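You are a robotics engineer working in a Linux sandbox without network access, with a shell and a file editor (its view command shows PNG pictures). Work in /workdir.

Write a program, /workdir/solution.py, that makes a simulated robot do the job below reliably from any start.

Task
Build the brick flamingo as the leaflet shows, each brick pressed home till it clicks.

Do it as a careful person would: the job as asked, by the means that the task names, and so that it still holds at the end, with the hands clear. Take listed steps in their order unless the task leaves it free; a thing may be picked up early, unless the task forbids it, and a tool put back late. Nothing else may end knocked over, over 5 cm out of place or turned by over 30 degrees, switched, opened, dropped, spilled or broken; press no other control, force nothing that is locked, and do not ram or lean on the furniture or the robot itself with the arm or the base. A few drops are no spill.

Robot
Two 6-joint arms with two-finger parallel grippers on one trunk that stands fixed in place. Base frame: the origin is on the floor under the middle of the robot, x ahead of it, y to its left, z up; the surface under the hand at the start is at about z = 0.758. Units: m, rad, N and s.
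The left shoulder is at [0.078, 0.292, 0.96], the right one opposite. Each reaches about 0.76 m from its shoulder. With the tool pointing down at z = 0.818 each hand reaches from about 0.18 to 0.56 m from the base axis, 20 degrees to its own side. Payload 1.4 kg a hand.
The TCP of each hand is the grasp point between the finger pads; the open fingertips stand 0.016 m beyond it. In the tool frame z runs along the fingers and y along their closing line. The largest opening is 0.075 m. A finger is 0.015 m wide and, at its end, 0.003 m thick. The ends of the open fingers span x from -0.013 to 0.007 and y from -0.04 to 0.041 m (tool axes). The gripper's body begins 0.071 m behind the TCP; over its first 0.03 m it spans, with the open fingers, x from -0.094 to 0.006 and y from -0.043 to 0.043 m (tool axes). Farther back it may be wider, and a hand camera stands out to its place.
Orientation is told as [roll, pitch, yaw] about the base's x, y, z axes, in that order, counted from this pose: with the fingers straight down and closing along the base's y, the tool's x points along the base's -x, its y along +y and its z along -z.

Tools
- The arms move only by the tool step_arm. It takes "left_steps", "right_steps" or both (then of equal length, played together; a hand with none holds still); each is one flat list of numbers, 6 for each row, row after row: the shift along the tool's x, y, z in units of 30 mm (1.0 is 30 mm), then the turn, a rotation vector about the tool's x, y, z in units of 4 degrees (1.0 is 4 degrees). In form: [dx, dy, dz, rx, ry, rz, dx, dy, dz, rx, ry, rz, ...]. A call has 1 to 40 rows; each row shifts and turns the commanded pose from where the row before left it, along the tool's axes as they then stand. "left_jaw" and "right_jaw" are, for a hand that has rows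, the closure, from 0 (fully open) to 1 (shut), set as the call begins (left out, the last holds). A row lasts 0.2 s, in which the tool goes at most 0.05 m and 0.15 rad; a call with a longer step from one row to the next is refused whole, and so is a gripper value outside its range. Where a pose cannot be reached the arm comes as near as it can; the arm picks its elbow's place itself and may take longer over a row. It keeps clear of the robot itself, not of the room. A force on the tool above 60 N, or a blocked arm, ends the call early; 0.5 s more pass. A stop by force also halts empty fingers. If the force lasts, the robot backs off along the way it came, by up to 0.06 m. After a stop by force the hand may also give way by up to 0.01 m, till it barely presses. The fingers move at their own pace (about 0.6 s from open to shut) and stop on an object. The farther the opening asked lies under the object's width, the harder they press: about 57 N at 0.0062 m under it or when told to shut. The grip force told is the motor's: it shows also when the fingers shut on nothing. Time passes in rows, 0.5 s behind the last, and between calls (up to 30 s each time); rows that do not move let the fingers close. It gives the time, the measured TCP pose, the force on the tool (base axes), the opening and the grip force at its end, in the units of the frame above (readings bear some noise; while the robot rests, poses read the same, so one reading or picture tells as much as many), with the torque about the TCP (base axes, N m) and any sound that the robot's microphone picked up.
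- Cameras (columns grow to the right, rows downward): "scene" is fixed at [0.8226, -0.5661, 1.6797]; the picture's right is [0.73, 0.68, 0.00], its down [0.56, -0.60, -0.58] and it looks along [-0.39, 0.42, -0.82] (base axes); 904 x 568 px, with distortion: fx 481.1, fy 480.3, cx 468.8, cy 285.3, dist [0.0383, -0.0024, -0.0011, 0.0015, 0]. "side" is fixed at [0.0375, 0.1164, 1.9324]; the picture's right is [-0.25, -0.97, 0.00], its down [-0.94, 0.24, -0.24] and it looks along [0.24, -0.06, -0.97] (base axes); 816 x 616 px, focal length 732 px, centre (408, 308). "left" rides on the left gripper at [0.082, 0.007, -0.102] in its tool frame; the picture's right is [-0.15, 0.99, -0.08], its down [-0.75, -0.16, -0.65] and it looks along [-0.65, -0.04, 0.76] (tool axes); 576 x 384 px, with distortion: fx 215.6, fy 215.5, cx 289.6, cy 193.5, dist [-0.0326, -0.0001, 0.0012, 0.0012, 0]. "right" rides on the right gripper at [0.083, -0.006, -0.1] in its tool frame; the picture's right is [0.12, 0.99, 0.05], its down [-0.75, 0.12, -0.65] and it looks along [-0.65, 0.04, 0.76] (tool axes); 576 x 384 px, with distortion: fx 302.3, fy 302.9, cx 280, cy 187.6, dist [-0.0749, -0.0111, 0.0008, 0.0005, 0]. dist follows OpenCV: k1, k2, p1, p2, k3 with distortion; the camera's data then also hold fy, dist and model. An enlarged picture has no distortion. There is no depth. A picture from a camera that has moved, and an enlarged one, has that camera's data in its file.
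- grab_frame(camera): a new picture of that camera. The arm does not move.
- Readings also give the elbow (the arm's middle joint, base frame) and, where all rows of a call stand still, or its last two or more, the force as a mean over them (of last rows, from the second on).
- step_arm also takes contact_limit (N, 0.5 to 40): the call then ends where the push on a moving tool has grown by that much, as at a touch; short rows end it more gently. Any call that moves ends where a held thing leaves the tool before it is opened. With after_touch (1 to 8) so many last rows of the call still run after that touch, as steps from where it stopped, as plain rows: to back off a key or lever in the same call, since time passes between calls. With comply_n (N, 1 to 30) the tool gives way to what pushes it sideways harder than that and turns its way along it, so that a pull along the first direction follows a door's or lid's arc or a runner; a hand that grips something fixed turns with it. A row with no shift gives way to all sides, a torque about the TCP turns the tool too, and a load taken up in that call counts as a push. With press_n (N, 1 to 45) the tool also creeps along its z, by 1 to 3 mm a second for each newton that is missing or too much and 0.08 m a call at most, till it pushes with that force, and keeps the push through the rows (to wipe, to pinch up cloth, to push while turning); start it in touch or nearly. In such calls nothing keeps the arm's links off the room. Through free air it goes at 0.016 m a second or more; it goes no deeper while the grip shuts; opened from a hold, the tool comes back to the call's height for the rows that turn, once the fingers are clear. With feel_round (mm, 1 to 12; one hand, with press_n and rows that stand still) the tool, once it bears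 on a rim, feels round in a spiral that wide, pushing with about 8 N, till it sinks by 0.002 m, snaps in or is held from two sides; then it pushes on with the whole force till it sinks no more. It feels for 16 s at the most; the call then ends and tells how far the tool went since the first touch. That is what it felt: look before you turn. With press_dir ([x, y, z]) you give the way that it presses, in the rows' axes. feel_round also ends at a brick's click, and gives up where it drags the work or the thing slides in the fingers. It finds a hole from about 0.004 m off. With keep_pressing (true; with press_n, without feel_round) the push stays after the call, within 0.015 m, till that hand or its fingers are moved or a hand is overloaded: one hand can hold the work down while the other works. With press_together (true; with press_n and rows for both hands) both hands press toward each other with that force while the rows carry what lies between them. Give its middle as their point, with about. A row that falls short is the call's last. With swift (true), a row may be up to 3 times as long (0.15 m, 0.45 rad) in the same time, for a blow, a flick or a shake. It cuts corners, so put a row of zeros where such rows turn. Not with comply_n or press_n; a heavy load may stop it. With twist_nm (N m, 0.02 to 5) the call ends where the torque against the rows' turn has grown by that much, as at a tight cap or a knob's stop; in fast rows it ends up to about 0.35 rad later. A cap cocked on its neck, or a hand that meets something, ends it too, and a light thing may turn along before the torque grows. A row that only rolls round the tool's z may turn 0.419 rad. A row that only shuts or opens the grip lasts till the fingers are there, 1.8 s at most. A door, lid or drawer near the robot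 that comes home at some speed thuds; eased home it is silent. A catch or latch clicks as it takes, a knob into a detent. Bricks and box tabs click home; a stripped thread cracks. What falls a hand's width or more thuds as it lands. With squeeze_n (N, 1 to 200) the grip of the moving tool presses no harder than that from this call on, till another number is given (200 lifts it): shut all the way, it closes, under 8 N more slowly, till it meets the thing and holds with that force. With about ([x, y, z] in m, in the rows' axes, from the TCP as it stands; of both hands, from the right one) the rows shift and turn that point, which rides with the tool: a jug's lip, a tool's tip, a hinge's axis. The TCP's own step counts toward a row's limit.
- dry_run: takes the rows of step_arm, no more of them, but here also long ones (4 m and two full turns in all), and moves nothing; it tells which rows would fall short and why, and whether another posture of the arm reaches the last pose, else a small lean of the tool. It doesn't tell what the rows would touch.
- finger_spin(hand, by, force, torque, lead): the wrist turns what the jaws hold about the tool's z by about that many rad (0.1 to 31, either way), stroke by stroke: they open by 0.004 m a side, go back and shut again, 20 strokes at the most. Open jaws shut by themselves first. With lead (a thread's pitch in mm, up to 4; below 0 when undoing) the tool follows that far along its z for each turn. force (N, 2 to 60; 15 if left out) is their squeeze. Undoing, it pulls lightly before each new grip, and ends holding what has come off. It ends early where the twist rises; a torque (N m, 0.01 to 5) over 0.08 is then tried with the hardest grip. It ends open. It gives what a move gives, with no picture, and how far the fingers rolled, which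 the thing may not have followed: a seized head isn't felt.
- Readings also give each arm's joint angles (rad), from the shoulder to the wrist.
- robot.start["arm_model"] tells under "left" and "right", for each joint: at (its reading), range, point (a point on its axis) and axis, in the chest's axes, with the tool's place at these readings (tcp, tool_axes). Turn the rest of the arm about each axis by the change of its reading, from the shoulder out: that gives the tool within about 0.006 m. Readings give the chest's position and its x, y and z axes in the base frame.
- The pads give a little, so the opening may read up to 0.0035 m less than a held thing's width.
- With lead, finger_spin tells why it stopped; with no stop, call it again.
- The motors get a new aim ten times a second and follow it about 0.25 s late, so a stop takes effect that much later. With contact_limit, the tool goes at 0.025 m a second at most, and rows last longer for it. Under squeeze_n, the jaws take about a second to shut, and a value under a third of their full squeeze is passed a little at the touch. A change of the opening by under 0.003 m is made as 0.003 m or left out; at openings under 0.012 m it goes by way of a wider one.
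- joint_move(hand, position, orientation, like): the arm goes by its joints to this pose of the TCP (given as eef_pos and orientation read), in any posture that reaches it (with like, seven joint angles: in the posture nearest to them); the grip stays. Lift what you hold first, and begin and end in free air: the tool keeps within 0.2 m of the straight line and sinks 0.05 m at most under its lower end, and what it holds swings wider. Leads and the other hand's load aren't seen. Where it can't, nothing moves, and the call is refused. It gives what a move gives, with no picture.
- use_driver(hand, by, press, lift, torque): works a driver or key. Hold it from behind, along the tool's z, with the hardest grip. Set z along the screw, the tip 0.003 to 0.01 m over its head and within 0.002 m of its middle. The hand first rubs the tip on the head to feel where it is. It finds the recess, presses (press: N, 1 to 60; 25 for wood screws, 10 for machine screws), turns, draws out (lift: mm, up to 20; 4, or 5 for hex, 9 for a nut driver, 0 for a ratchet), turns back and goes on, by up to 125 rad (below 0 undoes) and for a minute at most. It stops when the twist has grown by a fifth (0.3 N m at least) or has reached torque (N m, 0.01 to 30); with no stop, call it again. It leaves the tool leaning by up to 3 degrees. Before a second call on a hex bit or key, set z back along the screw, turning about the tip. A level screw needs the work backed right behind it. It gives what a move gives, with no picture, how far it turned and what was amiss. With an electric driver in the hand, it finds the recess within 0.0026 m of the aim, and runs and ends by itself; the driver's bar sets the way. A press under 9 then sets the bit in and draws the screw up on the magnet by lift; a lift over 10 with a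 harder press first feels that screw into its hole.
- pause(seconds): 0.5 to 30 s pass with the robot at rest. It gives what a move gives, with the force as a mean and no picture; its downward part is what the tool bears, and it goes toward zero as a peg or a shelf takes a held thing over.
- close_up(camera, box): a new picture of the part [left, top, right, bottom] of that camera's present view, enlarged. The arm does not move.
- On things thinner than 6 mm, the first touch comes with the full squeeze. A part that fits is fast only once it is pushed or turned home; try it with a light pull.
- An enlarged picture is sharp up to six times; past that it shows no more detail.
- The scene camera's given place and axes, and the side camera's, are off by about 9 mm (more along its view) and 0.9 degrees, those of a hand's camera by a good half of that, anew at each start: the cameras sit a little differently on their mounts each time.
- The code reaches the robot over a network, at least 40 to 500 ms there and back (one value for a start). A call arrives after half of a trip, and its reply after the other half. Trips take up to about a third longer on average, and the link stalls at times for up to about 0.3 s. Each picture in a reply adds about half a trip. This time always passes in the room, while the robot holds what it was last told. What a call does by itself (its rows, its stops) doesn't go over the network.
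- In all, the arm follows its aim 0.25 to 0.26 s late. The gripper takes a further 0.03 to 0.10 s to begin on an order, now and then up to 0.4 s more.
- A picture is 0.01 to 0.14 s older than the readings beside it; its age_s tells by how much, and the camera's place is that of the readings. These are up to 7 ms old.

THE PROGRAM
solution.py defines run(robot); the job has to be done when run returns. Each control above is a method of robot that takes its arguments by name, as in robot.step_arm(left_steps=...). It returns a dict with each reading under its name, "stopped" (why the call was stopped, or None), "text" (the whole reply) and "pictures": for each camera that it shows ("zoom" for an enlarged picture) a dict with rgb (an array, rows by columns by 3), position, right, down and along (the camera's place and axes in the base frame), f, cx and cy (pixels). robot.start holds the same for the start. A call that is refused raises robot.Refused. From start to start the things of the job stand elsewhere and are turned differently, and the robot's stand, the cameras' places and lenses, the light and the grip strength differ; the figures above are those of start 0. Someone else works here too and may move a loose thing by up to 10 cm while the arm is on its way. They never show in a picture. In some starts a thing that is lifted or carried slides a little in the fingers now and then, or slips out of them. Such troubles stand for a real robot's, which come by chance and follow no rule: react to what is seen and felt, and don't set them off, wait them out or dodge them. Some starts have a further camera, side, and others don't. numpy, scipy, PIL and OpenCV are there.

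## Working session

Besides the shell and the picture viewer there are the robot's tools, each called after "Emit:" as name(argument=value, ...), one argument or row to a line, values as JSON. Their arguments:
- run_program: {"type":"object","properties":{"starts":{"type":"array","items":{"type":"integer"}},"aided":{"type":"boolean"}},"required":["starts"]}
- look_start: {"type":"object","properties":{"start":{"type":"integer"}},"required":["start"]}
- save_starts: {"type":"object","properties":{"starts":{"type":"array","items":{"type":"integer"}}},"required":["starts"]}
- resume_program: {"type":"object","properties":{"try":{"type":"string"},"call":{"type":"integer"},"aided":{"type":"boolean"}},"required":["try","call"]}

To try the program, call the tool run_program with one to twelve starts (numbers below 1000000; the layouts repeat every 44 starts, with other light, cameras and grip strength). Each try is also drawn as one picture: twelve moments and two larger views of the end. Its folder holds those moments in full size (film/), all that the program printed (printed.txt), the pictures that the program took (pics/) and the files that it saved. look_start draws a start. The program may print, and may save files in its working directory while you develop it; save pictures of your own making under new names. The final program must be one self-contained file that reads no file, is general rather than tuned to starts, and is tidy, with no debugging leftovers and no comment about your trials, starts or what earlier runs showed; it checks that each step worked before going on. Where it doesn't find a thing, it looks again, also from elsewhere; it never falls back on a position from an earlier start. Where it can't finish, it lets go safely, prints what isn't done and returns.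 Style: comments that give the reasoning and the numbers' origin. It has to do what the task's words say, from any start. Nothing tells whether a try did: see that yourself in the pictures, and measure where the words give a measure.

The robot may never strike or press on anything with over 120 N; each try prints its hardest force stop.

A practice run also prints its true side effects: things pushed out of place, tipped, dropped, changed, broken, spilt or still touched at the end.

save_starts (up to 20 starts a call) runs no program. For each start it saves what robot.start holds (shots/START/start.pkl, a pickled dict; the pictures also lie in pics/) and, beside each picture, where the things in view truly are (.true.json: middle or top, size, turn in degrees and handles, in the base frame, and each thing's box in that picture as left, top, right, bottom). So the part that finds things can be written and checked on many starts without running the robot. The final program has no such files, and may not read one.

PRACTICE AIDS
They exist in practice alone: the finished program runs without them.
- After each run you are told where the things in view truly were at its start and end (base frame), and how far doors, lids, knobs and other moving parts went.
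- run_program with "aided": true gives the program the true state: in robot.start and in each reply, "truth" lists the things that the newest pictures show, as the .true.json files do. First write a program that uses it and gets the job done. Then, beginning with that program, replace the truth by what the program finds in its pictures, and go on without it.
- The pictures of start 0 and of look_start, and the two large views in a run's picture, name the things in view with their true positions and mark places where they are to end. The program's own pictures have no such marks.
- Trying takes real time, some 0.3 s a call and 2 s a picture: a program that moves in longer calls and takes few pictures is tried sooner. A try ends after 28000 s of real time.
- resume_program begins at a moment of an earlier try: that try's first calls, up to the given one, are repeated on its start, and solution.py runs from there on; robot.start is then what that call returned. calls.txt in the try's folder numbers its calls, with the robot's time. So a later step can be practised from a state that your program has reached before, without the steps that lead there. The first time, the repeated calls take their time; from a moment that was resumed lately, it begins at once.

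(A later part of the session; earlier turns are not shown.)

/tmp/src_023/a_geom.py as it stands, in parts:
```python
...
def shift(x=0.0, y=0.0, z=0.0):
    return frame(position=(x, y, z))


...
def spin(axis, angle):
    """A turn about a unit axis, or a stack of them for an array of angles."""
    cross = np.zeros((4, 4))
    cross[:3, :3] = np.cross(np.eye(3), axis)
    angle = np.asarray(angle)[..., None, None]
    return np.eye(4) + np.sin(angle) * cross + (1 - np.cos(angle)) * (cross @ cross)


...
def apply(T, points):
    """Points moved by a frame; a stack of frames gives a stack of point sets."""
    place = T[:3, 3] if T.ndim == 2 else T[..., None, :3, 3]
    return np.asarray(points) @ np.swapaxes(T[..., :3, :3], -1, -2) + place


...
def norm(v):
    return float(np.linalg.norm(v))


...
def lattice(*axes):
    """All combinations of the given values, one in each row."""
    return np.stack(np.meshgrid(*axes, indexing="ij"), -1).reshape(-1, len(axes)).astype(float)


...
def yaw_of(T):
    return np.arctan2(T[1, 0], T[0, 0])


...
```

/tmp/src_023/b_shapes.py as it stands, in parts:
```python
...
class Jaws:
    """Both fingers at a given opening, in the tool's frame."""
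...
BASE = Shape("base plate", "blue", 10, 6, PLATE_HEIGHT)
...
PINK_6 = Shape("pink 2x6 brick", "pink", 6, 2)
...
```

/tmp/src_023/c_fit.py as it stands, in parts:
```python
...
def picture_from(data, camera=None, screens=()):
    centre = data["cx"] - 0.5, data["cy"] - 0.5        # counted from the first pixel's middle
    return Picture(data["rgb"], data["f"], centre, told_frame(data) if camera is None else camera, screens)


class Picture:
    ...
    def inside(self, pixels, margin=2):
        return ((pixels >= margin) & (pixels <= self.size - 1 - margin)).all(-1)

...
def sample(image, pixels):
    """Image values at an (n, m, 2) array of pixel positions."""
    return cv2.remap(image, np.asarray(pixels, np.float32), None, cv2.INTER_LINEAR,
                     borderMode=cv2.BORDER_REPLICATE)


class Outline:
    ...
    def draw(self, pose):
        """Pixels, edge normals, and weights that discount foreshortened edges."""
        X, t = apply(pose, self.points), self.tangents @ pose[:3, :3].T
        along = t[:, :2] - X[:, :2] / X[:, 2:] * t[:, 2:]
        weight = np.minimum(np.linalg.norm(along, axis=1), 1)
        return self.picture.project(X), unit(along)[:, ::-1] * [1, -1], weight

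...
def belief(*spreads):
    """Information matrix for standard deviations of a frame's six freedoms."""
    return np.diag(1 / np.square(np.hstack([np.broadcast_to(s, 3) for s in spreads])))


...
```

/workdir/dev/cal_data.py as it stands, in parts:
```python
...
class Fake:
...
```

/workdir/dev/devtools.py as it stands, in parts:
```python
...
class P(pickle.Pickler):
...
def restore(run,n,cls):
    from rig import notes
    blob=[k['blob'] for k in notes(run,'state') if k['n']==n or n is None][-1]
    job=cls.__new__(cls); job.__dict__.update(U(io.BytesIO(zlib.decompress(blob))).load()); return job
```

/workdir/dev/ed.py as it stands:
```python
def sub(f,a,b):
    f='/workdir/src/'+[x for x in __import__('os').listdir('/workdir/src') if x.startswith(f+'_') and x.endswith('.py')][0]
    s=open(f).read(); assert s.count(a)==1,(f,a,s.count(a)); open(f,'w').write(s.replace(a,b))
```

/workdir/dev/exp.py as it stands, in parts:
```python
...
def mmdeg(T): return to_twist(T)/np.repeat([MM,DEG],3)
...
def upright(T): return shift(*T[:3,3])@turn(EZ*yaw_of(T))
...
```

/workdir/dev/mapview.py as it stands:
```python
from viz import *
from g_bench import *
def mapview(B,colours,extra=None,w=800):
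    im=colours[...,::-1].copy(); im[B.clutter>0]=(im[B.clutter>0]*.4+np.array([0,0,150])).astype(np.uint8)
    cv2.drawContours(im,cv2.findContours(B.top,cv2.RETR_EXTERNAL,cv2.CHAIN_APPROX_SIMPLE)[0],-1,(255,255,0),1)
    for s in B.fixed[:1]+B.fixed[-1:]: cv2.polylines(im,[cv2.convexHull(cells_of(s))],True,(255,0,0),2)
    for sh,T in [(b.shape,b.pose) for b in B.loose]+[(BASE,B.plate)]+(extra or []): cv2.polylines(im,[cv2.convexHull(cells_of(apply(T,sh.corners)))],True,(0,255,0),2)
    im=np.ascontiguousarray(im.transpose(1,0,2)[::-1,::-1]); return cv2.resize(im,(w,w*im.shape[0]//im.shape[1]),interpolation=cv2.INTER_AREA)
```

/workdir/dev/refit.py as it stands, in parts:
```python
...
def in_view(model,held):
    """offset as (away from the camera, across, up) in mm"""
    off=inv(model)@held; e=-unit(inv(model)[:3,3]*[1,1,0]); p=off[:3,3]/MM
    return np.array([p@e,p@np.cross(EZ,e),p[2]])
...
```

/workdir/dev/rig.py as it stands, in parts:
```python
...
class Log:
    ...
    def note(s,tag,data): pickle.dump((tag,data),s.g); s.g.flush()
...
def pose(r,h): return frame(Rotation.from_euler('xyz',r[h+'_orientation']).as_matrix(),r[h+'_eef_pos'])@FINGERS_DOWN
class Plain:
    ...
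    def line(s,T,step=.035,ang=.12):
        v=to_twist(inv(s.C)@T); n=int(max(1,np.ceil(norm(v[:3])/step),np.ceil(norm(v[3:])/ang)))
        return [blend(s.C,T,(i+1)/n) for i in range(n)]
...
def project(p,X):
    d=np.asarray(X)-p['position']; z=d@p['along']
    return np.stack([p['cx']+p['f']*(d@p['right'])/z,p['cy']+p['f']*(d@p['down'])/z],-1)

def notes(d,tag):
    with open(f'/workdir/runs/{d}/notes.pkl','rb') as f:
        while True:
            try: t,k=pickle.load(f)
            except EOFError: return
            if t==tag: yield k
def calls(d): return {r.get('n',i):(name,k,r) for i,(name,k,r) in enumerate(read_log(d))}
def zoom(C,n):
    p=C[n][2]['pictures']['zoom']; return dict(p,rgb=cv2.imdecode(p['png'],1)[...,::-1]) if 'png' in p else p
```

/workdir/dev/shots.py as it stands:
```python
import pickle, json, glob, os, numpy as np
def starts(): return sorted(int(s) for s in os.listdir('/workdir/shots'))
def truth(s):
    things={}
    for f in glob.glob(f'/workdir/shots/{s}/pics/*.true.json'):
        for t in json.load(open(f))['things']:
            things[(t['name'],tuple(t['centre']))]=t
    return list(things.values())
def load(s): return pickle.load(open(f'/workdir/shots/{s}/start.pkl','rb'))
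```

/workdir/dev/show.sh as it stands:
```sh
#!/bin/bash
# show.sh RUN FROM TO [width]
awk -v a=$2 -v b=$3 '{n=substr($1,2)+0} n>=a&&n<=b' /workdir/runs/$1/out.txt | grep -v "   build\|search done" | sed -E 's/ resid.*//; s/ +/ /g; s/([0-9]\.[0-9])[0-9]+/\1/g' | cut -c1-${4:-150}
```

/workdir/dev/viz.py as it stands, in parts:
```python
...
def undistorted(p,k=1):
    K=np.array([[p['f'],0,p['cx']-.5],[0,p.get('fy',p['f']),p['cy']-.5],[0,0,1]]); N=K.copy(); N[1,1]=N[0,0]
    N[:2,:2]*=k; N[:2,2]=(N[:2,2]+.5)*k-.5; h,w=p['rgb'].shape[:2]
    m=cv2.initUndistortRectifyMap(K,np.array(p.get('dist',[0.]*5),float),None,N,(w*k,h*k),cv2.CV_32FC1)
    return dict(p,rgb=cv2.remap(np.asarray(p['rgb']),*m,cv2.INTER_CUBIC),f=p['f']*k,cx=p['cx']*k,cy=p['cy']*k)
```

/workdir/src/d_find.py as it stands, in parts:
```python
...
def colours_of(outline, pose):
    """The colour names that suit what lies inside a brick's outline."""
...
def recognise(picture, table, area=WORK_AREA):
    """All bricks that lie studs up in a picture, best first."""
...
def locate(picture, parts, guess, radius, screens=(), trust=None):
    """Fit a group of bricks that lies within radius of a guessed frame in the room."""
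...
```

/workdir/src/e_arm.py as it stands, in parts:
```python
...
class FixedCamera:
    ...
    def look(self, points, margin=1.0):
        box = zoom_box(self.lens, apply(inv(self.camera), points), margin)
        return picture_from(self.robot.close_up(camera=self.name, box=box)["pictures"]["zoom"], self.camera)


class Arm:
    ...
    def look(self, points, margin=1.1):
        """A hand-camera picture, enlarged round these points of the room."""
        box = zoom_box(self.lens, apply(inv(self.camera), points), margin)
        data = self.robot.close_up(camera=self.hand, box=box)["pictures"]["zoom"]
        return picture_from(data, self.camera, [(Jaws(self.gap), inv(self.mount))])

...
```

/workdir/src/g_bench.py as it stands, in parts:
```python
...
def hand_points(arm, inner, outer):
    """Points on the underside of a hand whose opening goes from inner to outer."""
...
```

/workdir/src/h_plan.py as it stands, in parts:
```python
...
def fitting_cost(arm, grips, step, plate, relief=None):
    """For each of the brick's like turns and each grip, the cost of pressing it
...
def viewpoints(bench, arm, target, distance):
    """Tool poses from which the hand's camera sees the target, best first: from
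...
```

```bash
cd /workdir && cat dev/refit.py; python3 dev/landings.py 024
```

```text
"""re-fit logged 'measure' pictures that were taken in contact, with other brick sizes"""
import sys,re,types; sys.path.insert(0,'/workdir/dev')
from rig import *
def load(**sizes):
    src=''.join(re.sub(r'from [a-z]_\w+ import \*','',open(f'/workdir/src/{f}.py').read()) for f in('a_geom','b_shapes','c_fit','d_find'))
    for k,v in sizes.items(): src,n=re.subn(rf'(?m)^{k} = [\d.]+',f'{k} = {v}',src); assert n==1
    M=types.ModuleType('M'); exec(src,M.__dict__); return M
def cases(runs,which):
    for run in runs:
        C=calls(run); homes={k['n'] for k in notes(run,'home')}
        for k in notes(run,'measure'):
            z=(inv(k['model'])@k['held'])[2,3]
            nxt=C.get(k['n']+1)
            kind='home' if k['n'] in homes else 'before' if nxt and 'click' in str(nxt[2].get('heard')) else None
            if kind in which: yield run,kind,k,zoom(C,k['n'])
def refit(M,k,data):
    pic=M.picture_from(data,k['camera'],[(M.Jaws(k['gap']),inv(k['mount']))]); sh=M.FLAMINGO[k['step']][0]
    parts=[(s,inv(k['slot'])@T) for s,T in M.FLAMINGO[:k['step']]]
    held=M.locate(pic,[(sh,np.eye(4))],pic.camera@k['held'],2*MM,[(s,k['model']@T) for s,T in parts if T[2,3]>-MM])
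    model=M.locate(pic,parts,pic.camera@k['model'],2*MM,[(sh,held.pose)])
    return pic,held,model
def in_view(model,held):
    """offset as (away from the camera, across, up) in mm"""
    off=inv(model)@held; e=-unit(inv(model)[:3,3]*[1,1,0]); p=off[:3,3]/MM
    return np.array([p@e,p@np.cross(EZ,e),p[2]])
if __name__=='__main__':
    Ms=[load(PLAY=p) for p in(.25,.4,.55)]
    for run,kind,k,data in cases(sys.argv[1:],('home','before')):
        print(run,k['n'],k['step'],kind.ljust(6),*[in_view(m.pose,h.pose) for _,h,m in(refit(M,k,data) for M in Ms)])
13 263 green 2x2 q0.8,-0.0: h6 z8 d(0.3,-0.7) e0.4/3.6 CLICK40
13 302 orange ro q0.5,0.4: h4 z7 d(-0.9,-0.4) e0.3/2.5 CLICK12
13 330 orange ro q0.6,0.3: h4! z8 d(-0.6,-0.4) e0.0/2.6 CLICK12
13 361 orange ro q0.5,0.3: h2 z9 d(0.3,-0.0) e0.1/2.6 CLICK12
13 407 orange ro q0.4,0.5: h3 z8 d(-0.3,-0.0) e0.1/2.9 CLICK12
13 436 pink 2x6 q0.4,0.4: h2 z9 d(0.4,0.2) e0.8/4.8 h4 z7 d(1.0,0.2) e1.1/4.6 h2 z8 d(0.3,0.1) e1.1/4.5 h1 z8 d(0.3,-0.8) e0.6/4.7 h2 z8 d(-0.0,0.1) e1.3/4.7 h2 z9 d(0.5,0.2) e0.6/3.8 CLICK12
13 515 white slo q0.3,0.5: h4! z8 d(-0.2,0.2) e0.2/3.5 CLICK12
13 543 pink 2x4 q0.4,0.3: h3 z7 d(0.2,0.2) e0.5/3.8 CLICK26
13 573 pink roun q0.3,0.3: h6! z7 d(-0.6,0.3) e0.1/2.8 CLICK12
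13 606 red slope q0.4,0.3:
13 641 red slope q0.4,0.3:
14 146 green 2x2 q1.0,-0.4: h3 z7 d(-0.0,0.0) e0.3/3.4 CLICK26
14 174 orange ro q0.7,0.1: h2! z7 d(0.2,-0.2) e0.1/4.1 CLICK40
14 205 orange ro q0.7,0.2: h2! z8 d(-0.3,-0.3) e0.2/2.7 CLICK26
14 233 orange ro q0.8,-0.1: h4 z8 d(-0.6,0.2) e0.1/2.8 CLICK12
14 262 orange ro q1.2,-0.8: CLICK12
14 295 pink 2x6 q0.7,0.0: h3 z7 d(0.2,0.8) e0.5/3.8 CLICK26
14 326 white slo q0.7,-0.2: h5 z9 d(0.9,0.3) e0.8/4.5 h1 z8 d(-0.1,-0.3) e0.8/4.5 h5 z8 d(0.1,-0.5) e0.3/3.5 CLICK26
14 385 pink 2x4 q1.0,-0.6: CLICK40
14 420 pink roun q0.6,0.0: h2 z8 d(0.4,-0.0) e0.0/3.2 CLICK12
14 447 red slope q0.7,-0.1: h3 z8 d(0.9,0.8) e1.6/4.5 h1 z7 d(0.4,0.3) e0.2/3.8 CLICK26
14 482 pink roun q0.6,-0.0: h5! z8 d(-0.3,-0.4) e0.1/2.9 CLICK12
14 514 pink 2x3 q0.9,-0.7: h2! z4 d(0.3,0.2) e0.6/4.1 CLICK12

26 451 green 2x2 q1.2,-0.8: h9 z9 d(0.7,0.2) e1.5/4.3 h2 z8 d(0.0,0.3) e0.1/3.0 CLICK12
26 499 orange ro q0.7,0.0: h4! z6 d(-0.2,0.2) e0.4/2.6 CLICK26
26 531 orange ro q0.7,0.1: h4! z7 d(-0.8,-0.8) e0.3/2.8 CLICK12
26 562 orange ro q0.7,-0.1: h4 z9 d(-0.4,0.6) e0.0/3.2 CLICK26
26 595 orange ro q1.1,-0.7: h11! z6 d(-0.3,1.2) e0.1/3.2 CLICK12
t3 116 green 2x2 q1.1,-0.7: h8! z8 d(0.9,0.2) e0.8/4.3 h2 z10 d(0.6,-0.3) e0.1/2.9 CLICK12
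t3 166 orange ro q1.0,-0.5: h3 z6 d(-0.3,-0.1) e0.2/2.5 CLICK12
t3 195 orange ro q0.8,-0.2: h3! z8 d(0.0,0.9) e0.3/3.0 CLICK26
t9 117 green 2x2 q1.2,-0.8: h3 z8 d(0.0,0.3) e0.2/3.0 CLICK26
t9 168 orange ro q0.8,-0.1: h3! z8 d(0.2,0.3) e0.4/2.6 CLICK12
t9 197 orange ro q0.7,0.1: h3! z7 d(0.2,0.6) e0.4/2.3 CLICK12
t9 225 orange ro q0.9,-0.3: h3 z7 d(-0.4,-0.3) e0.3/2.9 CLICK12
t9 256 orange ro q1.1,-0.7: h4! z9 d(0.2,-0.1) e0.3/2.7 CLICK12
t9 286 pink 2x6 q0.7,-0.1: h3 z8 d(-0.2,0.1) e0.5/3.7 CLICK26
t9 331 white slo q0.8,-0.4: h3 z7 d(-0.2,-0.4) e0.4/3.1 CLICK12
t9 359 pink 2x4 q1.0,-0.7: h6!!! z6 d(0.7,0.1) e0.4/4.8 CLICK26
t9 395 pink roun q0.9,-0.5: CLICK26
t9 421 red slope q0.9,-0.6: h5 z8 d(0.4,-0.3) e0.3/4.1 h5 z8 d(0.4,0.5) e0.3/2.7 CLICK12
t9 470 pink roun q0.7,-0.2: h2! z7 d(-0.1,0.3) e0.3/3.0 CLICK12
t9 496 pink 2x3 q0.6,-0.3: h3! z10 d(-0.1,0.1) e0.7/4.4 h2 z10 d(0.0,0.6) e0.5/3.2 CLICK12
t9 532 white 1x2 q0.7,-0.4: h3! z5 d(-0.3,-0.7) e1.2/4.0 CLICK26
t9 561 black slo q0.6,-0.3: h4! z10 d(0.4,-0.0) e0.9/4.2 h4 z7 d(1.3,0.5) e0.9/4.3 h4 z8 d(0.0,-0.2) e1.3/4.2 h3 z8 d(0.5,0.3) e0.2/3.3 CLICK40
t9 635 pink 2x2 q0.5,-0.3: h4! z7 d(-0.4,-0.5) e0.6/5.2 h2 z6 d(-0.3,-0.1) e0.6/5.4 h2 z9 d(0.7,-1.3) e0.9/6.9 h3 z8 d(-0.4,-0.8) e1.2/5.8 CLICK12
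```

```bash
cd /workdir && cat > /tmp/ev.py <<'E'
import sys; sys.path.insert(0,'/workdir/dev')
from cal_data import *
from refit import in_view
import glob
rows=[]
for d in sorted(glob.glob('/workdir/runs/024*')):
    run=d.split('/')[-1]; C=calls(run); M=list(notes(run,'measure')); homes={k['n'] for k in notes(run,'home')}
    for i,k in enumerate(M):
        if k['n'] not in homes: continue
        same=[m for m in M[:i+1] if m['step']==k['step']]
        z=[(inv(m['model'])@m['held'])[2,3] for m in same]
        top=same[0]; hov=[m for m,zz in zip(same[1:],z[1:]) if zz>6*MM]
        dist=lambda m:norm(m['held'][:3,3])/MM
        pic=picture_from(zoom(C,k['n']),k['camera'],[(Jaws(k['gap']),inv(k['mount']))]); sh=FLAMINGO[k['step']][0]
        parts=[(s,inv(k['slot'])@T) for s,T in FLAMINGO[:k['step']]]
        tops=[(s,T) for s,T in parts if T[2,3]>-45*MM]
        f=Fit(pic,tops,k['model'],[(sh,k['held'])],prior=(k['model'],belief(2*MM,.3*DEG)),blur=1.5)
        rows.append((k['step'],run[-2:],sh.name[:10].ljust(10),in_view(k['model'],k['held']),in_view(f.pose,k['held']),'hover-top',np.array([dist(hov[0])-dist(top),dist(hov[-1])-dist(top)]),'tilt',mmdeg(upright(k['camera']@k['model'])@inv(k['camera']@k['model']))[3:5], 'sc %.2f'%f.score))
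for r in sorted(rows,key=lambda r:r[0]): print(*map(devtools.fmt,r))
E
python3 /tmp/ev.py
```

```text
Traceback (most recent call last):
  File "/tmp/ev.py", line 18, in <module>
    rows.append((k['step'],run[-2:],sh.name[:10].ljust(10),in_view(k['model'],k['held']),in_view(f.pose,k['held']),'hover-top',np.array([dist(hov[0])-dist(top),dist(hov[-1])-dist(top)]),'tilt',mmdeg(upright(k['camera']@k['model'])@inv(k['camera']@k['model']))[3:5], 'sc %.2f'%f.score))
                                                                                                                                              ~~~^^^
IndexError: list index out of range
```

```bash
cd /workdir && sed -i 's/if zz>6\*MM\]/if zz>6*MM] or [top]/' /tmp/ev.py && python3 /tmp/ev.py | sed -E 's/([0-9]\.[0-9])[0-9]/\1/g'
```

```text
1 13 green 2x2  [-0.2 -0.0 0.5] [-0.2 -0.0 0.5] hover-top [0.0 0.0] tilt [0.1 0.2] sc 0.7
1 14 green 2x2  [-0.1 -0.0 0.3] [-0.1 -0.0 0.3] hover-top [-0.1 -0.0] tilt [0.8 0.1] sc 0.8
1 26 green 2x2  [-0.0 -0.1 -0.0] [-0.0 -0.1 -0.0] hover-top [0.0 -0.0] tilt [0.1 -0.0] sc 0.8
1 t3 green 2x2  [0.1 -0.0 -0.1] [0.1 -0.0 -0.1] hover-top [0.0 -0.1] tilt [-0.1 0.0] sc 0.7
1 t9 green 2x2  [-0.0 -0.0 0.0] [-0.0 -0.0 0.0] hover-top [-0.1 0.0] tilt [0.5 0.0] sc 0.8
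2 13 orange rou [0.3 -0.0 -0.4] [0.3 -0.0 -0.4] hover-top [-0.1 -0.1] tilt [0.3 -0.3] sc 0.8
2 14 orange rou [-0.3 -0.0 0.4] [-0.3 -0.0 0.4] hover-top [-0.8 -1.0] tilt [0.3 -0.6] sc 0.8
2 26 orange rou [0.3 -0.1 -0.7] [0.3 -0.1 -0.7] hover-top [0.2 0.2] tilt [0.1 -0.3] sc 0.8
2 t3 orange rou [0.2 -0.0 -0.4] [0.2 -0.0 -0.4] hover-top [0.0 0.2] tilt [0.2 -0.0] sc 0.8
2 t9 orange rou [0.4 -0.0 -0.7] [0.4 -0.0 -0.7] hover-top [-1.1 0.1] tilt [0.1 -0.3] sc 0.9
3 13 orange rou [0.1 -0.0 -0.4] [0.1 -0.0 -0.4] hover-top [0.0 0.2] tilt [0.1 -0.1] sc 0.8
3 14 orange rou [0.3 -0.0 -0.6] [0.3 -0.0 -0.6] hover-top [0.0 0.0] tilt [0.4 0.0] sc 0.8
3 26 orange rou [0.4 -0.0 -0.6] [0.4 -0.0 -0.6] hover-top [-0.1 0.0] tilt [-0.0 0.0] sc 0.8
3 t3 orange rou [0.3 -0.1 -0.4] [0.3 -0.1 -0.4] hover-top [-0.0 -0.1] tilt [0.2 -0.1] sc 0.8
3 t9 orange rou [0.3 -0.0 -0.6] [0.3 -0.0 -0.6] hover-top [0.2 0.1] tilt [0.0 -0.4] sc 0.8
4 13 orange rou [0.1 0.1 -0.4] [0.0 0.1 -0.4] hover-top [0.0 -0.0] tilt [0.6 -0.2] sc 0.7
4 14 orange rou [0.1 -0.0 -0.2] [0.1 -0.0 -0.2] hover-top [0.1 0.0] tilt [0.6 0.0] sc 0.8
4 26 orange rou [0.2 -0.0 -0.1] [0.2 -0.0 -0.1] hover-top [-0.0 0.0] tilt [0.2 -0.0] sc 0.8
4 t9 orange rou [0.2 -0.0 -0.2] [0.2 -0.0 -0.1] hover-top [-0.0 0.0] tilt [0.3 -0.1] sc 0.8
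5 13 orange rou [0.2 0.0 -0.3] [0.1 0.0 -0.3] hover-top [0.0 0.0] tilt [0.4 -0.1] sc 0.8
5 14 orange rou [-0.0 0.0 -0.2] [-0.0 0.0 -0.2] hover-top [0.0 0.0] tilt [-0.4 -0.0] sc 0.8
5 26 orange rou [0.1 0.1 -0.2] [0.1 0.1 -0.2] hover-top [0.1 0.2] tilt [-0.3 -0.0] sc 0.8
5 t9 orange rou [0.1 0.1 -0.2] [0.1 0.1 -0.2] hover-top [-0.0 -0.1] tilt [-0.2 -0.1] sc 0.8
6 13 pink 2x6 b [-0.4 0.0 0.4] [-0.4 0.0 0.4] hover-top [0.0 -0.0] tilt [0.3 -0.2] sc 0.8
6 14 pink 2x6 b [-0.3 0.0 0.2] [-0.3 0.0 0.2] hover-top [0.0 -0.0] tilt [0.5 0.0] sc 0.8
6 t9 pink 2x6 b [-0.3 0.0 0.4] [-0.3 0.0 0.4] hover-top [0.0 0.0] tilt [0.2 -0.0] sc 0.8
7 13 white slop [-0.2 -0.0 0.5] [-0.2 -0.0 0.5] hover-top [-0.1 -0.0] tilt [-0.7 -0.4] sc 1.0
7 14 white slop [-0.2 -0.0 0.3] [-0.1 -0.0 -0.1] hover-top [0.0 -0.1] tilt [0.5 -0.0] sc 0.9
7 t9 white slop [-0.2 -0.2 0.3] [-0.1 -0.2 0.0] hover-top [-0.0 -0.0] tilt [0.2 0.0] sc 0.8
8 13 pink 2x4 b [-0.4 0.1 0.4] [-0.1 0.0 -0.0] hover-top [-0.0 -0.0] tilt [0.3 -0.3] sc 0.7
8 14 pink 2x4 b [-0.1 -0.2 0.1] [-0.1 -0.2 0.0] hover-top [0.0 0.0] tilt [-0.3 0.0] sc 0.9
8 t9 pink 2x4 b [-0.4 -0.1 0.2] [-0.3 -0.1 0.1] hover-top [-0.5 -0.5] tilt [-0.2 -0.0] sc 0.8
9 13 pink round [0.1 -0.0 -0.2] [0.5 -0.0 -0.8] hover-top [-0.3 0.0] tilt [0.3 -0.3] sc 0.7
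9 14 pink round [0.0 -0.0 -0.1] [0.2 -0.0 -0.5] hover-top [0.0 -0.0] tilt [0.3 -0.2] sc 0.7
9 t9 pink round [0.1 0.1 -0.4] [0.0 0.0 -0.1] hover-top [0.3 0.3] tilt [-0.0 -0.1] sc 0.8
10 14 red slope  [-0.1 -0.0 0.2] [-0.0 -0.0 0.1] hover-top [-0.2 -0.2] tilt [0.5 0.0] sc 0.7
10 t9 red slope  [0.1 0.2 -0.1] [0.1 0.2 -0.2] hover-top [-0.0 -0.1] tilt [-0.1 -0.1] sc 0.8
11 14 pink round [0.1 -0.0 -0.2] [0.4 0.0 -1.0] hover-top [0.1 0.0] tilt [0.4 -0.0] sc 0.6
11 t9 pink round [0.1 -0.2 -0.2] [0.7 -0.1 -1.2] hover-top [-0.0 -0.0] tilt [0.1 -0.0] sc 0.6
12 14 pink 2x3 b [-0.0 -0.0 0.1] [0.0 -0.0 0.6] hover-top [0.0 0.0] tilt [-0.1 -0.4] sc 0.8
12 t9 pink 2x3 b [-0.2 -0.2 0.3] [-0.2 -0.2 0.3] hover-top [-0.1 -0.0] tilt [0.1 -0.1] sc 0.6
13 t9 white 1x2  [0.2 -0.4 -0.2] [0.5 -0.3 -0.8] hover-top [0.0 0.0] tilt [0.1 0.0] sc 0.8
14 t9 black slop [0.0 -0.0 -0.0] [-0.2 -0.1 0.4] hover-top [-0.2 0.0] tilt [0.1 -0.6] sc 0.9
15 t9 pink 2x2 p [-0.9 -0.1 0.6] [-0.6 -0.0 0.5] hover-top [-0.2 0.0] tilt [0.0 0.0] sc 1.0
```

```bash
cd /workdir && cat > /tmp/pl.py <<'E'
import sys; sys.path.insert(0,'/workdir/dev')
from cal_data import *
import shots
class R: pass
seen={}
for s in shots.starts(): seen.setdefault(s%44,s)
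def costs(arms,plate):
    return min((np.minimum([min(fitting_cost(a,GRIPS[FLAMINGO[k][0]],k,p).min() for a in arms) for k in range(1,16)],50) for p in plate@BASE.turns),key=sum)
for l,s in sorted(seen.items()):
    r=R(); r.start=shots.load(s); arms=[Arm(r,h) for h in('left','right')]; tr=truth(s)
    plate=[T for sh,T in tr if sh is BASE][0]
    c=costs(arms,plate)
    print(l,plate[:2,3].round(3).tolist(),'%.0f'%(yaw_of(plate)/DEG),'r %.3f'%min(norm((plate[:3,3]-a.kin.base)[:2]) for a in arms),'mean %.1f max %.1f'%(c.mean(),c.max()))
for yaw in (90,60,0):
  print('yaw',yaw)
  for x in np.arange(.26,.53,.04): print('%.2f'%x,np.round([costs(arms,shift(x,y,.758)@spin(EZ,yaw*DEG)).mean() for y in np.arange(-.2,.21,.05)],1))
E
python3 /tmp/pl.py; sed -i 's/Ms=\[load(PLAY=p) for p in(.25,.4,.55)\]/Ms=[load(ROUND_PLAY=p) for p in(.3,.38,.46)]/' dev/refit.py; python3 - <<'E'
import sys; sys.path.insert(0,'/workdir/dev')
from ed import sub
sub('b','STUD_HEIGHT = 4.2 * MM','ROUND_PLAY = 0.4 * MM\nSTUD_HEIGHT = 4.2 * MM')
sub('b','* PITCH / 2 - PLAY','* PITCH / 2 - (ROUND_PLAY if form == "round" else PLAY)')
E
python3 dev/refit.py 024_start9 024_start14 | grep home | sed -E 's/ +/ /g' | cut -c10-
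```

```text
0 [0.419, -0.063] -77 r 0.430 mean 0.4 max 0.8
1 [0.488, 0.045] -69 r 0.498 mean 1.1 max 2.6
2 [0.463, -0.126] -84 r 0.439 mean 0.4 max 0.9
3 [0.493, 0.104] -35 r 0.475 mean 0.7 max 2.0
4 [0.49, 0.187] -87 r 0.445 mean 0.5 max 0.9
5 [0.492, 0.032] -70 r 0.509 mean 1.3 max 2.3
6 [0.458, 0.025] -74 r 0.484 mean 0.8 max 1.9
7 [0.456, 0.06] -91 r 0.463 mean 0.7 max 1.4
8 [0.542, 0.07] -80 r 0.534 mean 5.5 max 50.0
9 [0.412, 0.054] -94 r 0.429 mean 0.4 max 0.9
10 [0.409, 0.158] -65 r 0.377 mean 0.3 max 0.7
11 [0.422, 0.031] -104 r 0.451 mean 0.5 max 1.0
12 [0.461, 0.015] -82 r 0.492 mean 0.9 max 2.0
13 [0.364, 0.142] -91 r 0.343 mean 0.3 max 0.5
14 [0.393, 0.085] -96 r 0.396 mean 0.3 max 0.6
15 [0.501, -0.11] -100 r 0.480 mean 0.8 max 1.8
16 [0.567, 0.057] -96 r 0.562 mean 18.9 max 50.0
17 [0.385, 0.043] -63 r 0.414 mean 0.4 max 0.8
18 [0.512, 0.015] -81 r 0.534 mean 2.1 max 4.1
19 [0.394, 0.082] -82 r 0.399 mean 0.3 max 0.7
20 [0.522, -0.004] -87 r 0.549 mean 2.2 max 4.2
21 [0.45, -0.126] -104 r 0.427 mean 0.4 max 0.9
22 [0.455, 0.116] -67 r 0.436 mean 0.5 max 0.9
23 [0.473, 0.114] -97 r 0.453 mean 0.5 max 1.0
24 [0.479, -0.102] -95 r 0.463 mean 0.6 max 1.0
25 [0.402, -0.026] -100 r 0.438 mean 0.4 max 0.9
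26 [0.401, 0.078] -96 r 0.407 mean 0.4 max 0.7
27 [0.381, 0.082] -83 r 0.388 mean 0.4 max 0.8
28 [0.496, -0.047] -91 r 0.504 mean 1.0 max 2.3
29 [0.402, 0.175] -96 r 0.364 mean 0.3 max 0.5
30 [0.441, 0.001] -109 r 0.484 mean 0.7 max 1.9
31 [0.415, 0.169] -76 r 0.378 mean 0.3 max 0.5
32 [0.54, 0.061] -99 r 0.536 mean 5.8 max 50.0
33 [0.513, 0.038] -71 r 0.523 mean 2.0 max 4.0
38 [0.432, -0.013] -85 r 0.470 mean 0.6 max 1.3
yaw 90
0.26 [0.2 0.2 0.2 0.3 0.3 0.3 0.2 0.2 0.2]
0.30 [0.2 0.2 0.2 0.3 0.3 0.3 0.3 0.2 0.2]
0.34 [0.2 0.3 0.3 0.3 0.4 0.3 0.3 0.3 0.2]
0.38 [0.3 0.3 0.3 0.4 0.4 0.4 0.3 0.3 0.3]
0.42 [0.3 0.3 0.4 0.5 0.6 0.5 0.4 0.3 0.3]
0.46 [0.3 0.4 0.5 0.7 1.  0.7 0.5 0.4 0.4]
0.50 [0.5 0.6 0.7 1.1 1.8 1.2 0.8 0.6 0.5]
yaw 60
0.26 [0.2 0.2 0.2 0.3 0.3 0.3 0.2 0.2 0.2]
0.30 [0.2 0.2 0.2 0.3 0.3 0.3 0.2 0.2 0.2]
0.34 [0.2 0.3 0.3 0.3 0.3 0.3 0.3 0.2 0.2]
0.38 [0.3 0.3 0.3 0.3 0.4 0.3 0.3 0.3 0.3]
0.42 [0.3 0.3 0.4 0.5 0.5 0.4 0.4 0.3 0.3]
0.46 [0.4 0.4 0.5 0.6 0.7 0.8 0.5 0.4 0.3]
0.50 [0.5 0.6 0.9 1.1 1.6 1.6 1.  0.6 0.5]
yaw 0
0.26 [0.3 0.2 0.2 0.3 0.3 0.3 0.2 0.2 0.2]
0.30 [0.2 0.2 0.3 0.3 0.3 0.3 0.3 0.2 0.2]
0.34 [0.2 0.3 0.3 0.3 0.4 0.3 0.3 0.3 0.2]
0.38 [0.3 0.3 0.3 0.4 0.5 0.4 0.3 0.3 0.3]
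0.42 [0.3 0.3 0.4 0.5 0.6 0.5 0.4 0.3 0.3]
0.46 [0.4 0.4 0.6 0.7 1.1 0.7 0.5 0.4 0.4]
0.50 [0.5 0.6 0.8 1.3 2.  1.2 0.8 0.6 0.5]
9 132 1 home [ 0. -0.17 -0.11] [ 0. -0.17 -0.11] [ 0. -0.17 -0.11]
9 181 2 home [ 0.39 -0.03 -0.61] [ 0.17 -0.01 -0.48] [-0.16 0.03 -0.06]
9 210 3 home [ 0.51 -0.04 -0.52] [ 0.25 0. -0.38] [-0.05 0.04 -0.01]
9 238 4 home [-0.82 -0.06 0.59] [-1.07 -0.08 0.87] [-1.35 -0.09 1.18]
9 271 5 home [-0.89 0.01 0.51] [-1.12 0.04 0.78] [-1.3 0.08 1. ]
9 301 6 home [-0.23 0.03 0.32] [-0.23 0.04 0.31] [-0.21 0.02 0.3 ]
9 344 7 home [-0.08 -0.24 0.18] [-0.08 -0.24 0.18] [-0.08 -0.24 0.18]
9 380 8 home [-0.67 -0.18 0.34] [-0.67 -0.18 0.34] [-0.67 -0.18 0.34]
9 408 9 home [ 0.22 0.19 -0.79] [-0.06 0.21 -0.26] [-0.32 0.22 0.22]
9 454 10 home [ 0.3 0.44 -0.15] [ 0.3 0.44 -0.15] [ 0.3 0.44 -0.15]
9 481 11 home [-1. -0.2 0.65] [-1.21 -0.24 0.95] [-1.5 -0.28 1.33]
9 519 12 home [-0.31 -0.28 0.36] [-0.31 -0.27 0.36] [-0.29 -0.27 0.37]
9 547 13 home [ 0.42 -0.26 -0.5 ] [ 0.42 -0.26 -0.51] [ 0.43 -0.26 -0.53]
9 620 14 home [-0.25 0.18 0.53] [-0.25 0.18 0.53] [-0.24 0.18 0.53]
9 682 15 home [-0.83 -0.14 0.58] [-0.84 -0.14 0.57] [-0.83 -0.14 0.56]
14 161 1 home [-0.17 0. 0.25] [-0.17 0. 0.25] [-0.17 0. 0.25]
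14 189 2 home [ 0.38 -0.07 -0.86] [ 0.15 -0.02 -0.55] [-0.13 -0.01 -0.13]
14 218 3 home [ 0.26 -0.05 -0.71] [ 0.01 -0.05 -0.36] [-0.24 -0.04 -0.01]
14 248 4 home [-0.73 0.08 0.38] [-0.97 0.05 0.68] [-1.14 -0.04 0.91]
14 277 5 home [-0.49 0.07 -0.14] [-0.71 0.11 0.33] [-0.92 0.14 0.74]
14 310 6 home [-0.28 0.12 0.28] [-0.24 0.1 0.27] [-0.18 0.09 0.24]
14 369 7 home [-0.15 -0.07 0.16] [-0.15 -0.07 0.16] [-0.15 -0.07 0.16]
14 402 8 home [-0.46 -0.22 0.19] [-0.46 -0.22 0.19] [-0.45 -0.22 0.18]
14 431 9 home [-0.04 -0.02 -0.22] [-0.33 -0.03 0.15] [-0.6 -0.03 0.51]
14 466 10 home [-0.42 0.15 0.6 ] [-0.41 0.15 0.57] [-0.38 0.13 0.54]
14 499 11 home [-0.83 0.02 0.51] [-1.1 0.02 0.86] [-1.28 -0.03 1.12]
14 525 12 home [-0.06 0.09 -0.24] [-0.08 0.09 -0.24] [-0.07 0.09 -0.24]
```

```bash
cd /workdir && python3 - <<'E'
import sys; sys.path.insert(0,'/workdir/dev')
from ed import sub
sub('b','ROUND_PLAY = 0.4 * MM\n','ROUND_PLAY = 0.4 * MM          # ... and a round one\'s this far\n')
sub('b','inside its grid cell\n','inside its grid cell ...\n')
E
dev/show.sh 024_start26 0 175 | grep -v "fingers" | head -40; cat > /tmp/d26.py <<'E'
import sys; sys.path.insert(0,'/workdir/dev')
from cal_data import *
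from viz import *
from mapview import mapview
run='024_start26'; C=calls(run); R=Fake(C); devtools.S.robot=R
job=devtools.restore(run,list(notes(run,'state'))[0]['n'],Builder); devtools.S.robot=None; B=job.bench
T=[T for s,T in truth(26) if s is PINK_6][0]; print(T[:3,3],yaw_of(T)/DEG)
print([len(viewpoints(B,a,T[:3,3],.3)) for a in job.arms])
ims=[]
for n in range(1,260):
    name,k,r=C[n]; R.n=n
    if name!='close_up':
        if 'left_orientation' in r:
            for a in job.arms: a.note(r)
    elif k['camera'] in('left','right') and n>75:
        a=job.arms[k['camera']=='right']; pic=a.look(np.zeros((1,3)))
        if pic.inside(pic.project(apply(inv(pic.camera),T[:3,3])),30):
            S=recognise(pic,B.table); print(n,[(s.shape.name,s.pose[:3,3].round(3),round(s.score,2)) for s in S]); ims.append(cv2.resize(pic.rgb[...,::-1].astype(np.uint8),(480,320)))
cv2.imwrite('/tmp/a.png',np.hstack(ims[:3]))
E
python3 /tmp/d26.py
```

```text
#48 calibrated [1.8 0.8 0.5 0.8 0.6 1.4 1.2 0.8 0.9 2.4 0.7 0.6] [403 78 768] 84.5 ([0.1 0.0 0.2 0.7 0.3 0.5] [-0.5 0.0 0.0 0.2 -0.4 -0.7])
#74 leaflet [540 36] -6 18 10.5
#93 new orange round brick [222 -324 765] -105 0
#95 new green 2x2 plate [328 -205 771] -26.2 0
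#97 new red slope [383 -76 766] 142 0
#99 new white 1x2 brick [252 0.0 768] -14.3 0
#99 new orange round brick [301 -65 767] -160 0
#103 new white slope [301 70 769] -172 0
#109 new orange round brick [254 142 767] -146 0
#111 new pink 2x2 plate [400 305 771] -106 0
#111 new orange round brick [431 215 768] -110 0
#113 new black slope [491 366 770] 141 0
#130 again pink 2x2 plate 0.7 True [-0.6 0.8 -0.2] 0.3 ((pink 2x2 plate 111)) 111
[0.5  0.07 0.77] -92.0
[132, 89]
105 []
107 []
198 [('red slope', array([ 0.39, -0.08,  0.77]), 0.95)]
200 []
214 []
```

View /tmp/a.png

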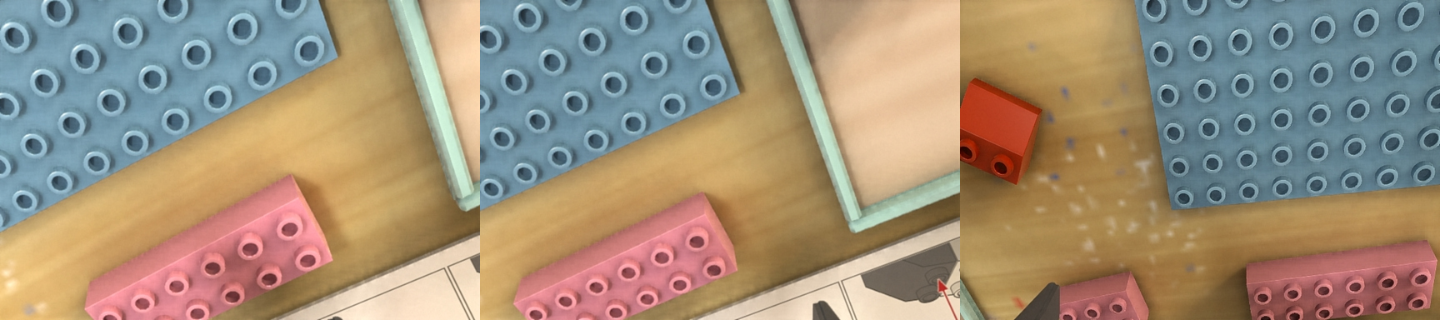

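```bash
cd /workdir && cat > /tmp/col.py <<'E'
import sys; sys.path.insert(0,'/workdir/dev')
from cal_data import *
from viz import *
import shots, d_find
out=[]
def rgb_of(outline,pose):
    picture, pixels = outline.picture, outline.draw(pose)[0]; rim = pixels[~outline.on_stud]
    return [np.median(sample(picture.rgb, [rim + share * (rim.mean(0) - rim) for share in shares]),axis=(0, 1)) for shares in ((0.1, 0.2, 0.35), (-0.3, -0.6))]
def add(tag,pic,tr,rad):
    for sh,T in tr:
        X=apply(inv(pic.camera),T[:3,3])
        if X[2]>0.05 and pic.inside(pic.project(X),25):
            f=locate(pic,[(sh,np.eye(4))],T,rad)
            if f.score>.5 and f.outline.share>.6: colours_of(f.outline,f.pose); out.append((tag,sh.colour,sh.name,f.outline.values,*rgb_of(f.outline,f.pose)))
for s in shots.starts():
    st=shots.load(s)
    for c,p in st['pictures'].items(): add((s,c),picture_from(undistorted(p,2)),truth(s),25*MM)
import glob
for d in glob.glob('/workdir/runs/024*'):
    run=d.split('/')[-1]; C=calls(run); R=Fake(C); devtools.S.robot=R; N=list(notes(run,'state'))
    if not N: continue
    job=devtools.restore(run,N[0]['n'],Builder); devtools.S.robot=None; s=run.split('start')[1]
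    for n in range(1,min(N[0]['n'],140)):
        name,k,r=C[n]; R.n=n
        if name!='close_up':
            if 'left_orientation' in r:
                for a in job.arms: a.note(r)
        elif k['camera'] in('left','right') and n>75:
            add((int(s),'z'+k['camera']),job.arms[k['camera']=='right'].look(np.zeros((1,3))),truth(s),12*MM)
pickle.dump(out,open('/tmp/col.pkl','wb'))
for col in COLOURS:
    V=np.array([o[3] for o in out if o[1]==col]); print(col,len(V),*[np.percentile(V[:,k],[0,1,50,99,100]).round(2) for k in range(3)])
print([(o[0],np.round(o[3],2).tolist()) for o in out if o[0][0]==26 and o[1]=='pink'][:12])
E
time python3 /tmp/col.py
```

```text
pink 832 [-71.   -55.28 -22.27  18.59 168.23] [0.01 0.18 0.39 0.51 0.54] [0.58 0.7  1.   1.55 2.6 ]
red 184 [-15.81 -12.71   2.32  12.7   15.53] [0.15 0.56 0.76 0.93 0.96] [0.35 0.4  0.54 0.93 1.23]
orange 633 [ -0.53   9.58  21.27  32.56 216.37] [0.01 0.24 0.81 0.97 0.99] [0.44 0.48 0.7  1.13 1.68]
green 152 [27.49 44.13 74.71 88.65 89.23] [0.17 0.22 0.66 0.82 0.84] [0.46 0.48 0.65 1.   1.24]
blue 126 [144.11 187.06 208.71 220.34 220.41] [0.14 0.23 0.45 0.57 0.57] [0.62 0.66 0.87 1.11 1.13]
white 321 [-119.2  -110.77   32.    230.21  238.26] [0.01 0.01 0.09 0.26 0.51] [0.58 0.84 1.27 1.95 2.86]
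black 178 [-118.3  -113.14   23.39  220.9   235.09] [0.01 0.01 0.15 0.45 0.49] [0.15 0.17 0.27 1.   1.3 ]
[((26, 'scene'), [3.200000047683716, 0.4399999976158142, 0.9399999976158142]), ((26, 'scene'), [-1.0399999618530273, 0.38999998569488525, 1.0399999618530273]), ((26, 'scene'), [3.7300000190734863, 0.3700000047683716, 0.9399999976158142]), ((26, 'scene'), [-3.119999885559082, 0.3799999952316284, 1.0800000429153442]), ((26, 'scene'), [-23.530000686645508, 0.33000001311302185, 0.7699999809265137]), ((26, 'right'), [-4.360000133514404, 0.46000000834465027, 1.1200000047683716]), ((26, 'right'), [-8.859999656677246, 0.4300000071525574, 1.159999966621399]), ((26, 'right'), [-16.690000534057617, 0.4000000059604645, 0.7599999904632568]), ((26, 'left'), [-0.05000000074505806, 0.41999998688697815, 0.9800000190734863]), ((26, 'left'), [-6.25, 0.4000000059604645, 1.0299999713897705]), ((26, 'left'), [-2.819999933242798, 0.38999998569488525, 1.0499999523162842]), ((26, 'left'), [-24.649999618530273, 0.3499999940395355, 0.8399999737739563])]
real	7m35.156s
user	7m24.455s
sys	0m15.632s
```

```bash
cd /workdir && cat > /tmp/col2.py <<'E'
import pickle, numpy as np, cv2
out=pickle.load(open('/tmp/col.pkl','rb'))
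im=np.full((520,1300,3),255,np.uint8); col={'pink':(200,80,255),'red':(0,0,200),'orange':(0,160,255),'green':(0,180,0),'blue':(255,100,0),'white':(170,170,170),'black':(0,0,0)}
for h in range(-60,101,20): cv2.line(im,(int((h+75)*4.5),0),(int((h+75)*4.5),500),(230,230,230),1); cv2.putText(im,str(h),(int((h+75)*4.5)-10,515),0,.4,(0,0,0))
for s in np.arange(0,1,.1): cv2.line(im,(0,int(500-s*500)),(1300,int(500-s*500)),(230,230,230),1); cv2.putText(im,'%.1f'%s,(0,int(500-s*500)),0,.4,(0,0,0))
for b in (.25,.5,.7,1,2): x=int(1100+np.log(b)*140); cv2.line(im,(x,0),(x,500),(230,230,230),1); cv2.putText(im,str(b),(x-10,515),0,.4,(0,0,0))
for tag,c,n,(h,s,b),rgb,ar in out:
    if -75<h<100: cv2.circle(im,(int((h+75)*4.5),int(500-s*500)),2,col[c],-1)
    if c in('white','black','red'): cv2.circle(im,(int(1100+np.log(b)*140),int(500-s*500)),2,col[c],-1)
cv2.imwrite('/tmp/a.png',im)
E
python3 /tmp/col2.py
```

```text
(no output)
```

View /tmp/a.png

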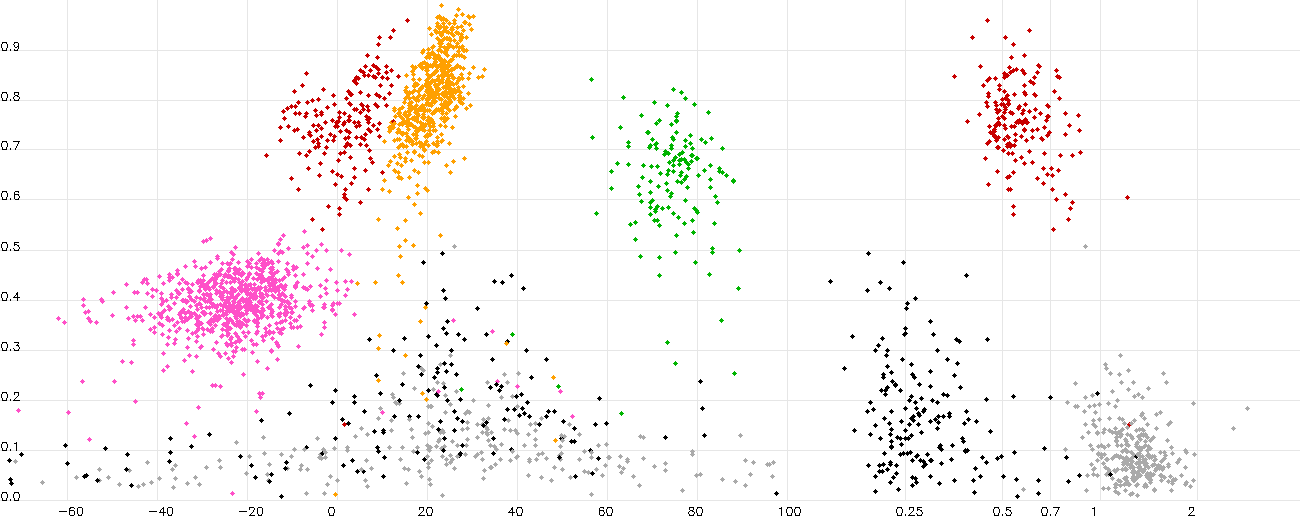

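```bash
cd /workdir && cat > /tmp/marg.py <<'E'
import sys; sys.path.insert(0,'/workdir/dev')
from cal_data import *
run='024_start14'; C=calls(run); R=Fake(C); a=Arm(R,'left')
for n in (529,531,535,537,541,545,549):
    if C[n][0]!='step_arm': continue
    a.note(C[n][2]); H=hand_points(a,a.gap,a.gap); P=apply(a.pose,H)
    d=np.linalg.norm(np.maximum(P-[.16,.432,.86],0),axis=1); k=d.argsort()[:3]
    print(n,a.read,a.pose[:3,3]*1000,d[k]*1000,(H[k]*1000).round().tolist(),(P[k[0]]*1000).round())
E
python3 /tmp/marg.py; dev/show.sh 024_start13 672 700 170
```

```text
529 [ 0.7  -0.16  0.21 -0.21  0.    0.  ] [ 228.13  442.3  1024.4 ] [157.59 157.82 163.62] [[7.0, 25.0, 16.0], [7.0, 22.0, 16.0], [7.0, 27.0, 9.0]] [ 208.  459. 1008.]
531 [ 0.64  0.04  0.88 -0.87 -0.01  0.01] [200.53 400.1  828.6 ] [14.36 17.11 21.04] [[7.0, 40.0, -40.0], [7.0, 31.0, -22.0], [7.0, 23.0, -9.0]] [172. 429. 868.]
535 [ 0.61 -0.02  0.63 -0.46 -0.01  0.06] [202.53 392.9  900.4 ] [27.48 28.24 30.75] [[7.0, 40.0, 16.0], [7.0, 37.0, 16.0], [-5.0, 40.0, 16.0]] [170. 419. 885.]
537 [ 1.13  0.06  0.8  -0.69 -0.31  1.05] [216.56 428.33 862.97] [13.66 14.79 15.31] [[-28.0, 31.0, -9.0], [-44.0, 39.0, -22.0], [-27.0, 39.0, -22.0]] [174. 433. 862.]
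541 [ 0.79  0.03  0.84 -0.78 -0.1   0.32] [200.12 398.32 842.3 ] [ 9.78 15.87 16.76] [[7.0, 31.0, -22.0], [7.0, 23.0, -9.0], [-10.0, 31.0, -22.0]] [169. 408. 863.]
545 [ 1.14  0.05  0.77 -0.64 -0.32  1.05] [217.26 430.33 874.27] [19.31 23.97 25.03] [[-28.0, 31.0, -9.0], [-44.0, 39.0, -22.0], [-19.0, 29.0, 1.0]] [174. 435. 873.]
549 [ 0.64  0.04  0.88 -0.88 -0.01  0.  ] [198.33 400.89 825.9 ] [11.55 15.2  19.01] [[7.0, 40.0, -40.0], [7.0, 31.0, -22.0], [7.0, 23.0, -9.0]] [170. 430. 866.]
#672 measure 0.4 0.4 off [-15 4.7 28 5.3 4.0 -1.6] slip [-1.8 5.9 -0.2] place [4.2 2.6 -0.7 -0.1] F 17.8
#672 hover 13 miss 19.3 [-19 0.2 10 2.7 6.1 -1.8]
#672 INTERRUPTED the red slope could not be lined up with its studs
#673 -- state, built 9 t 1314 cpu 76.7
#674 hold 0.6
#674 deliver [inf] 16.2
#674 put left red slope [258 408 764] 0
#676 hold 0.7
#677 landed [-0.0 -1.7 16 -0.6 1.4 -0.3]
#677 INTERRUPTED something lies where the brick was to be put down
#678 -- state, built 9 t 1328 cpu 77.7
#679 hold 0.7
#679 deliver [inf] 14.5
#679 put left red slope [246 156 764] -90
#681 hold 0.9
#682 landed [1.8 0.2 -1.6 -0.5 -0.3 -0.1]
#685 -- state, built 9 t 1346 cpu 79.2
#685 plan (0.9)
#685 pick left red slope [246 155 762] lean [0.0] twist 0 pad [-3.0 0.0 13] [-0.8 0.2 0.8 -1.1 0.0 -0.7]
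#687 again red slope 0.8 True [-1.1 -0.0 -0.6] 0.3 ((red slope 106)) 105
#689 down 0.9 [0.4 -1.6 -0.1] [-0.5 2.8 2.7]
#693 settled [-0.8 0.6 0.3]
#696 hold 1.0
#696 held [0.0 0.0 0.7 0.0 -0.3 0.3] 30.7
#696 deliver [0.3] inf
#698 INTERRUPTED the model has moved
```

```bash
cd /workdir && cat > /tmp/top.py <<'E'
import sys; sys.path.insert(0,'/workdir/dev')
from cal_data import *
from viz import *
import shots
ims=[]
for s in map(int,sys.argv[1:]):
    st=shots.load(s); p=st['pictures'].get('side') or st['pictures']['scene']; pic=picture_from(undistorted(p,2))
    pl=[T for sh,T in truth(s) if sh is BASE][0]
    P=lattice(np.arange(.72,.14,-.0015),np.arange(.39,-.39,-.0015),[pl[2,3]+.005]).reshape(-1,520,3)
    im=np.ascontiguousarray(sample(pic.rgb,pic.project(apply(inv(pic.camera),P)))[...,::-1]).astype(np.uint8)
    uv=lambda x,y:(int((.39-y)/.0015),int((.72-x)/.0015))
    for y in(.3,-.3): cv2.circle(im,uv(.06,y),int(.47/.0015),(0,255,0),1)
    for sh,T in truth(s): cv2.polylines(im,[cv2.convexHull(np.int32([uv(*c[:2]) for c in apply(T,sh.corners)]))],True,(255,0,0),1)
    cv2.putText(im,str(s),(5,20),0,.7,(0,255,255),2); ims.append(im)
cv2.imwrite('/tmp/a.png',np.vstack([np.hstack(ims[i:i+3]) for i in range(0,len(ims),3)]))
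E
python3 /tmp/top.py 8 16 18 20 32 33
```

```text
(no output)
```

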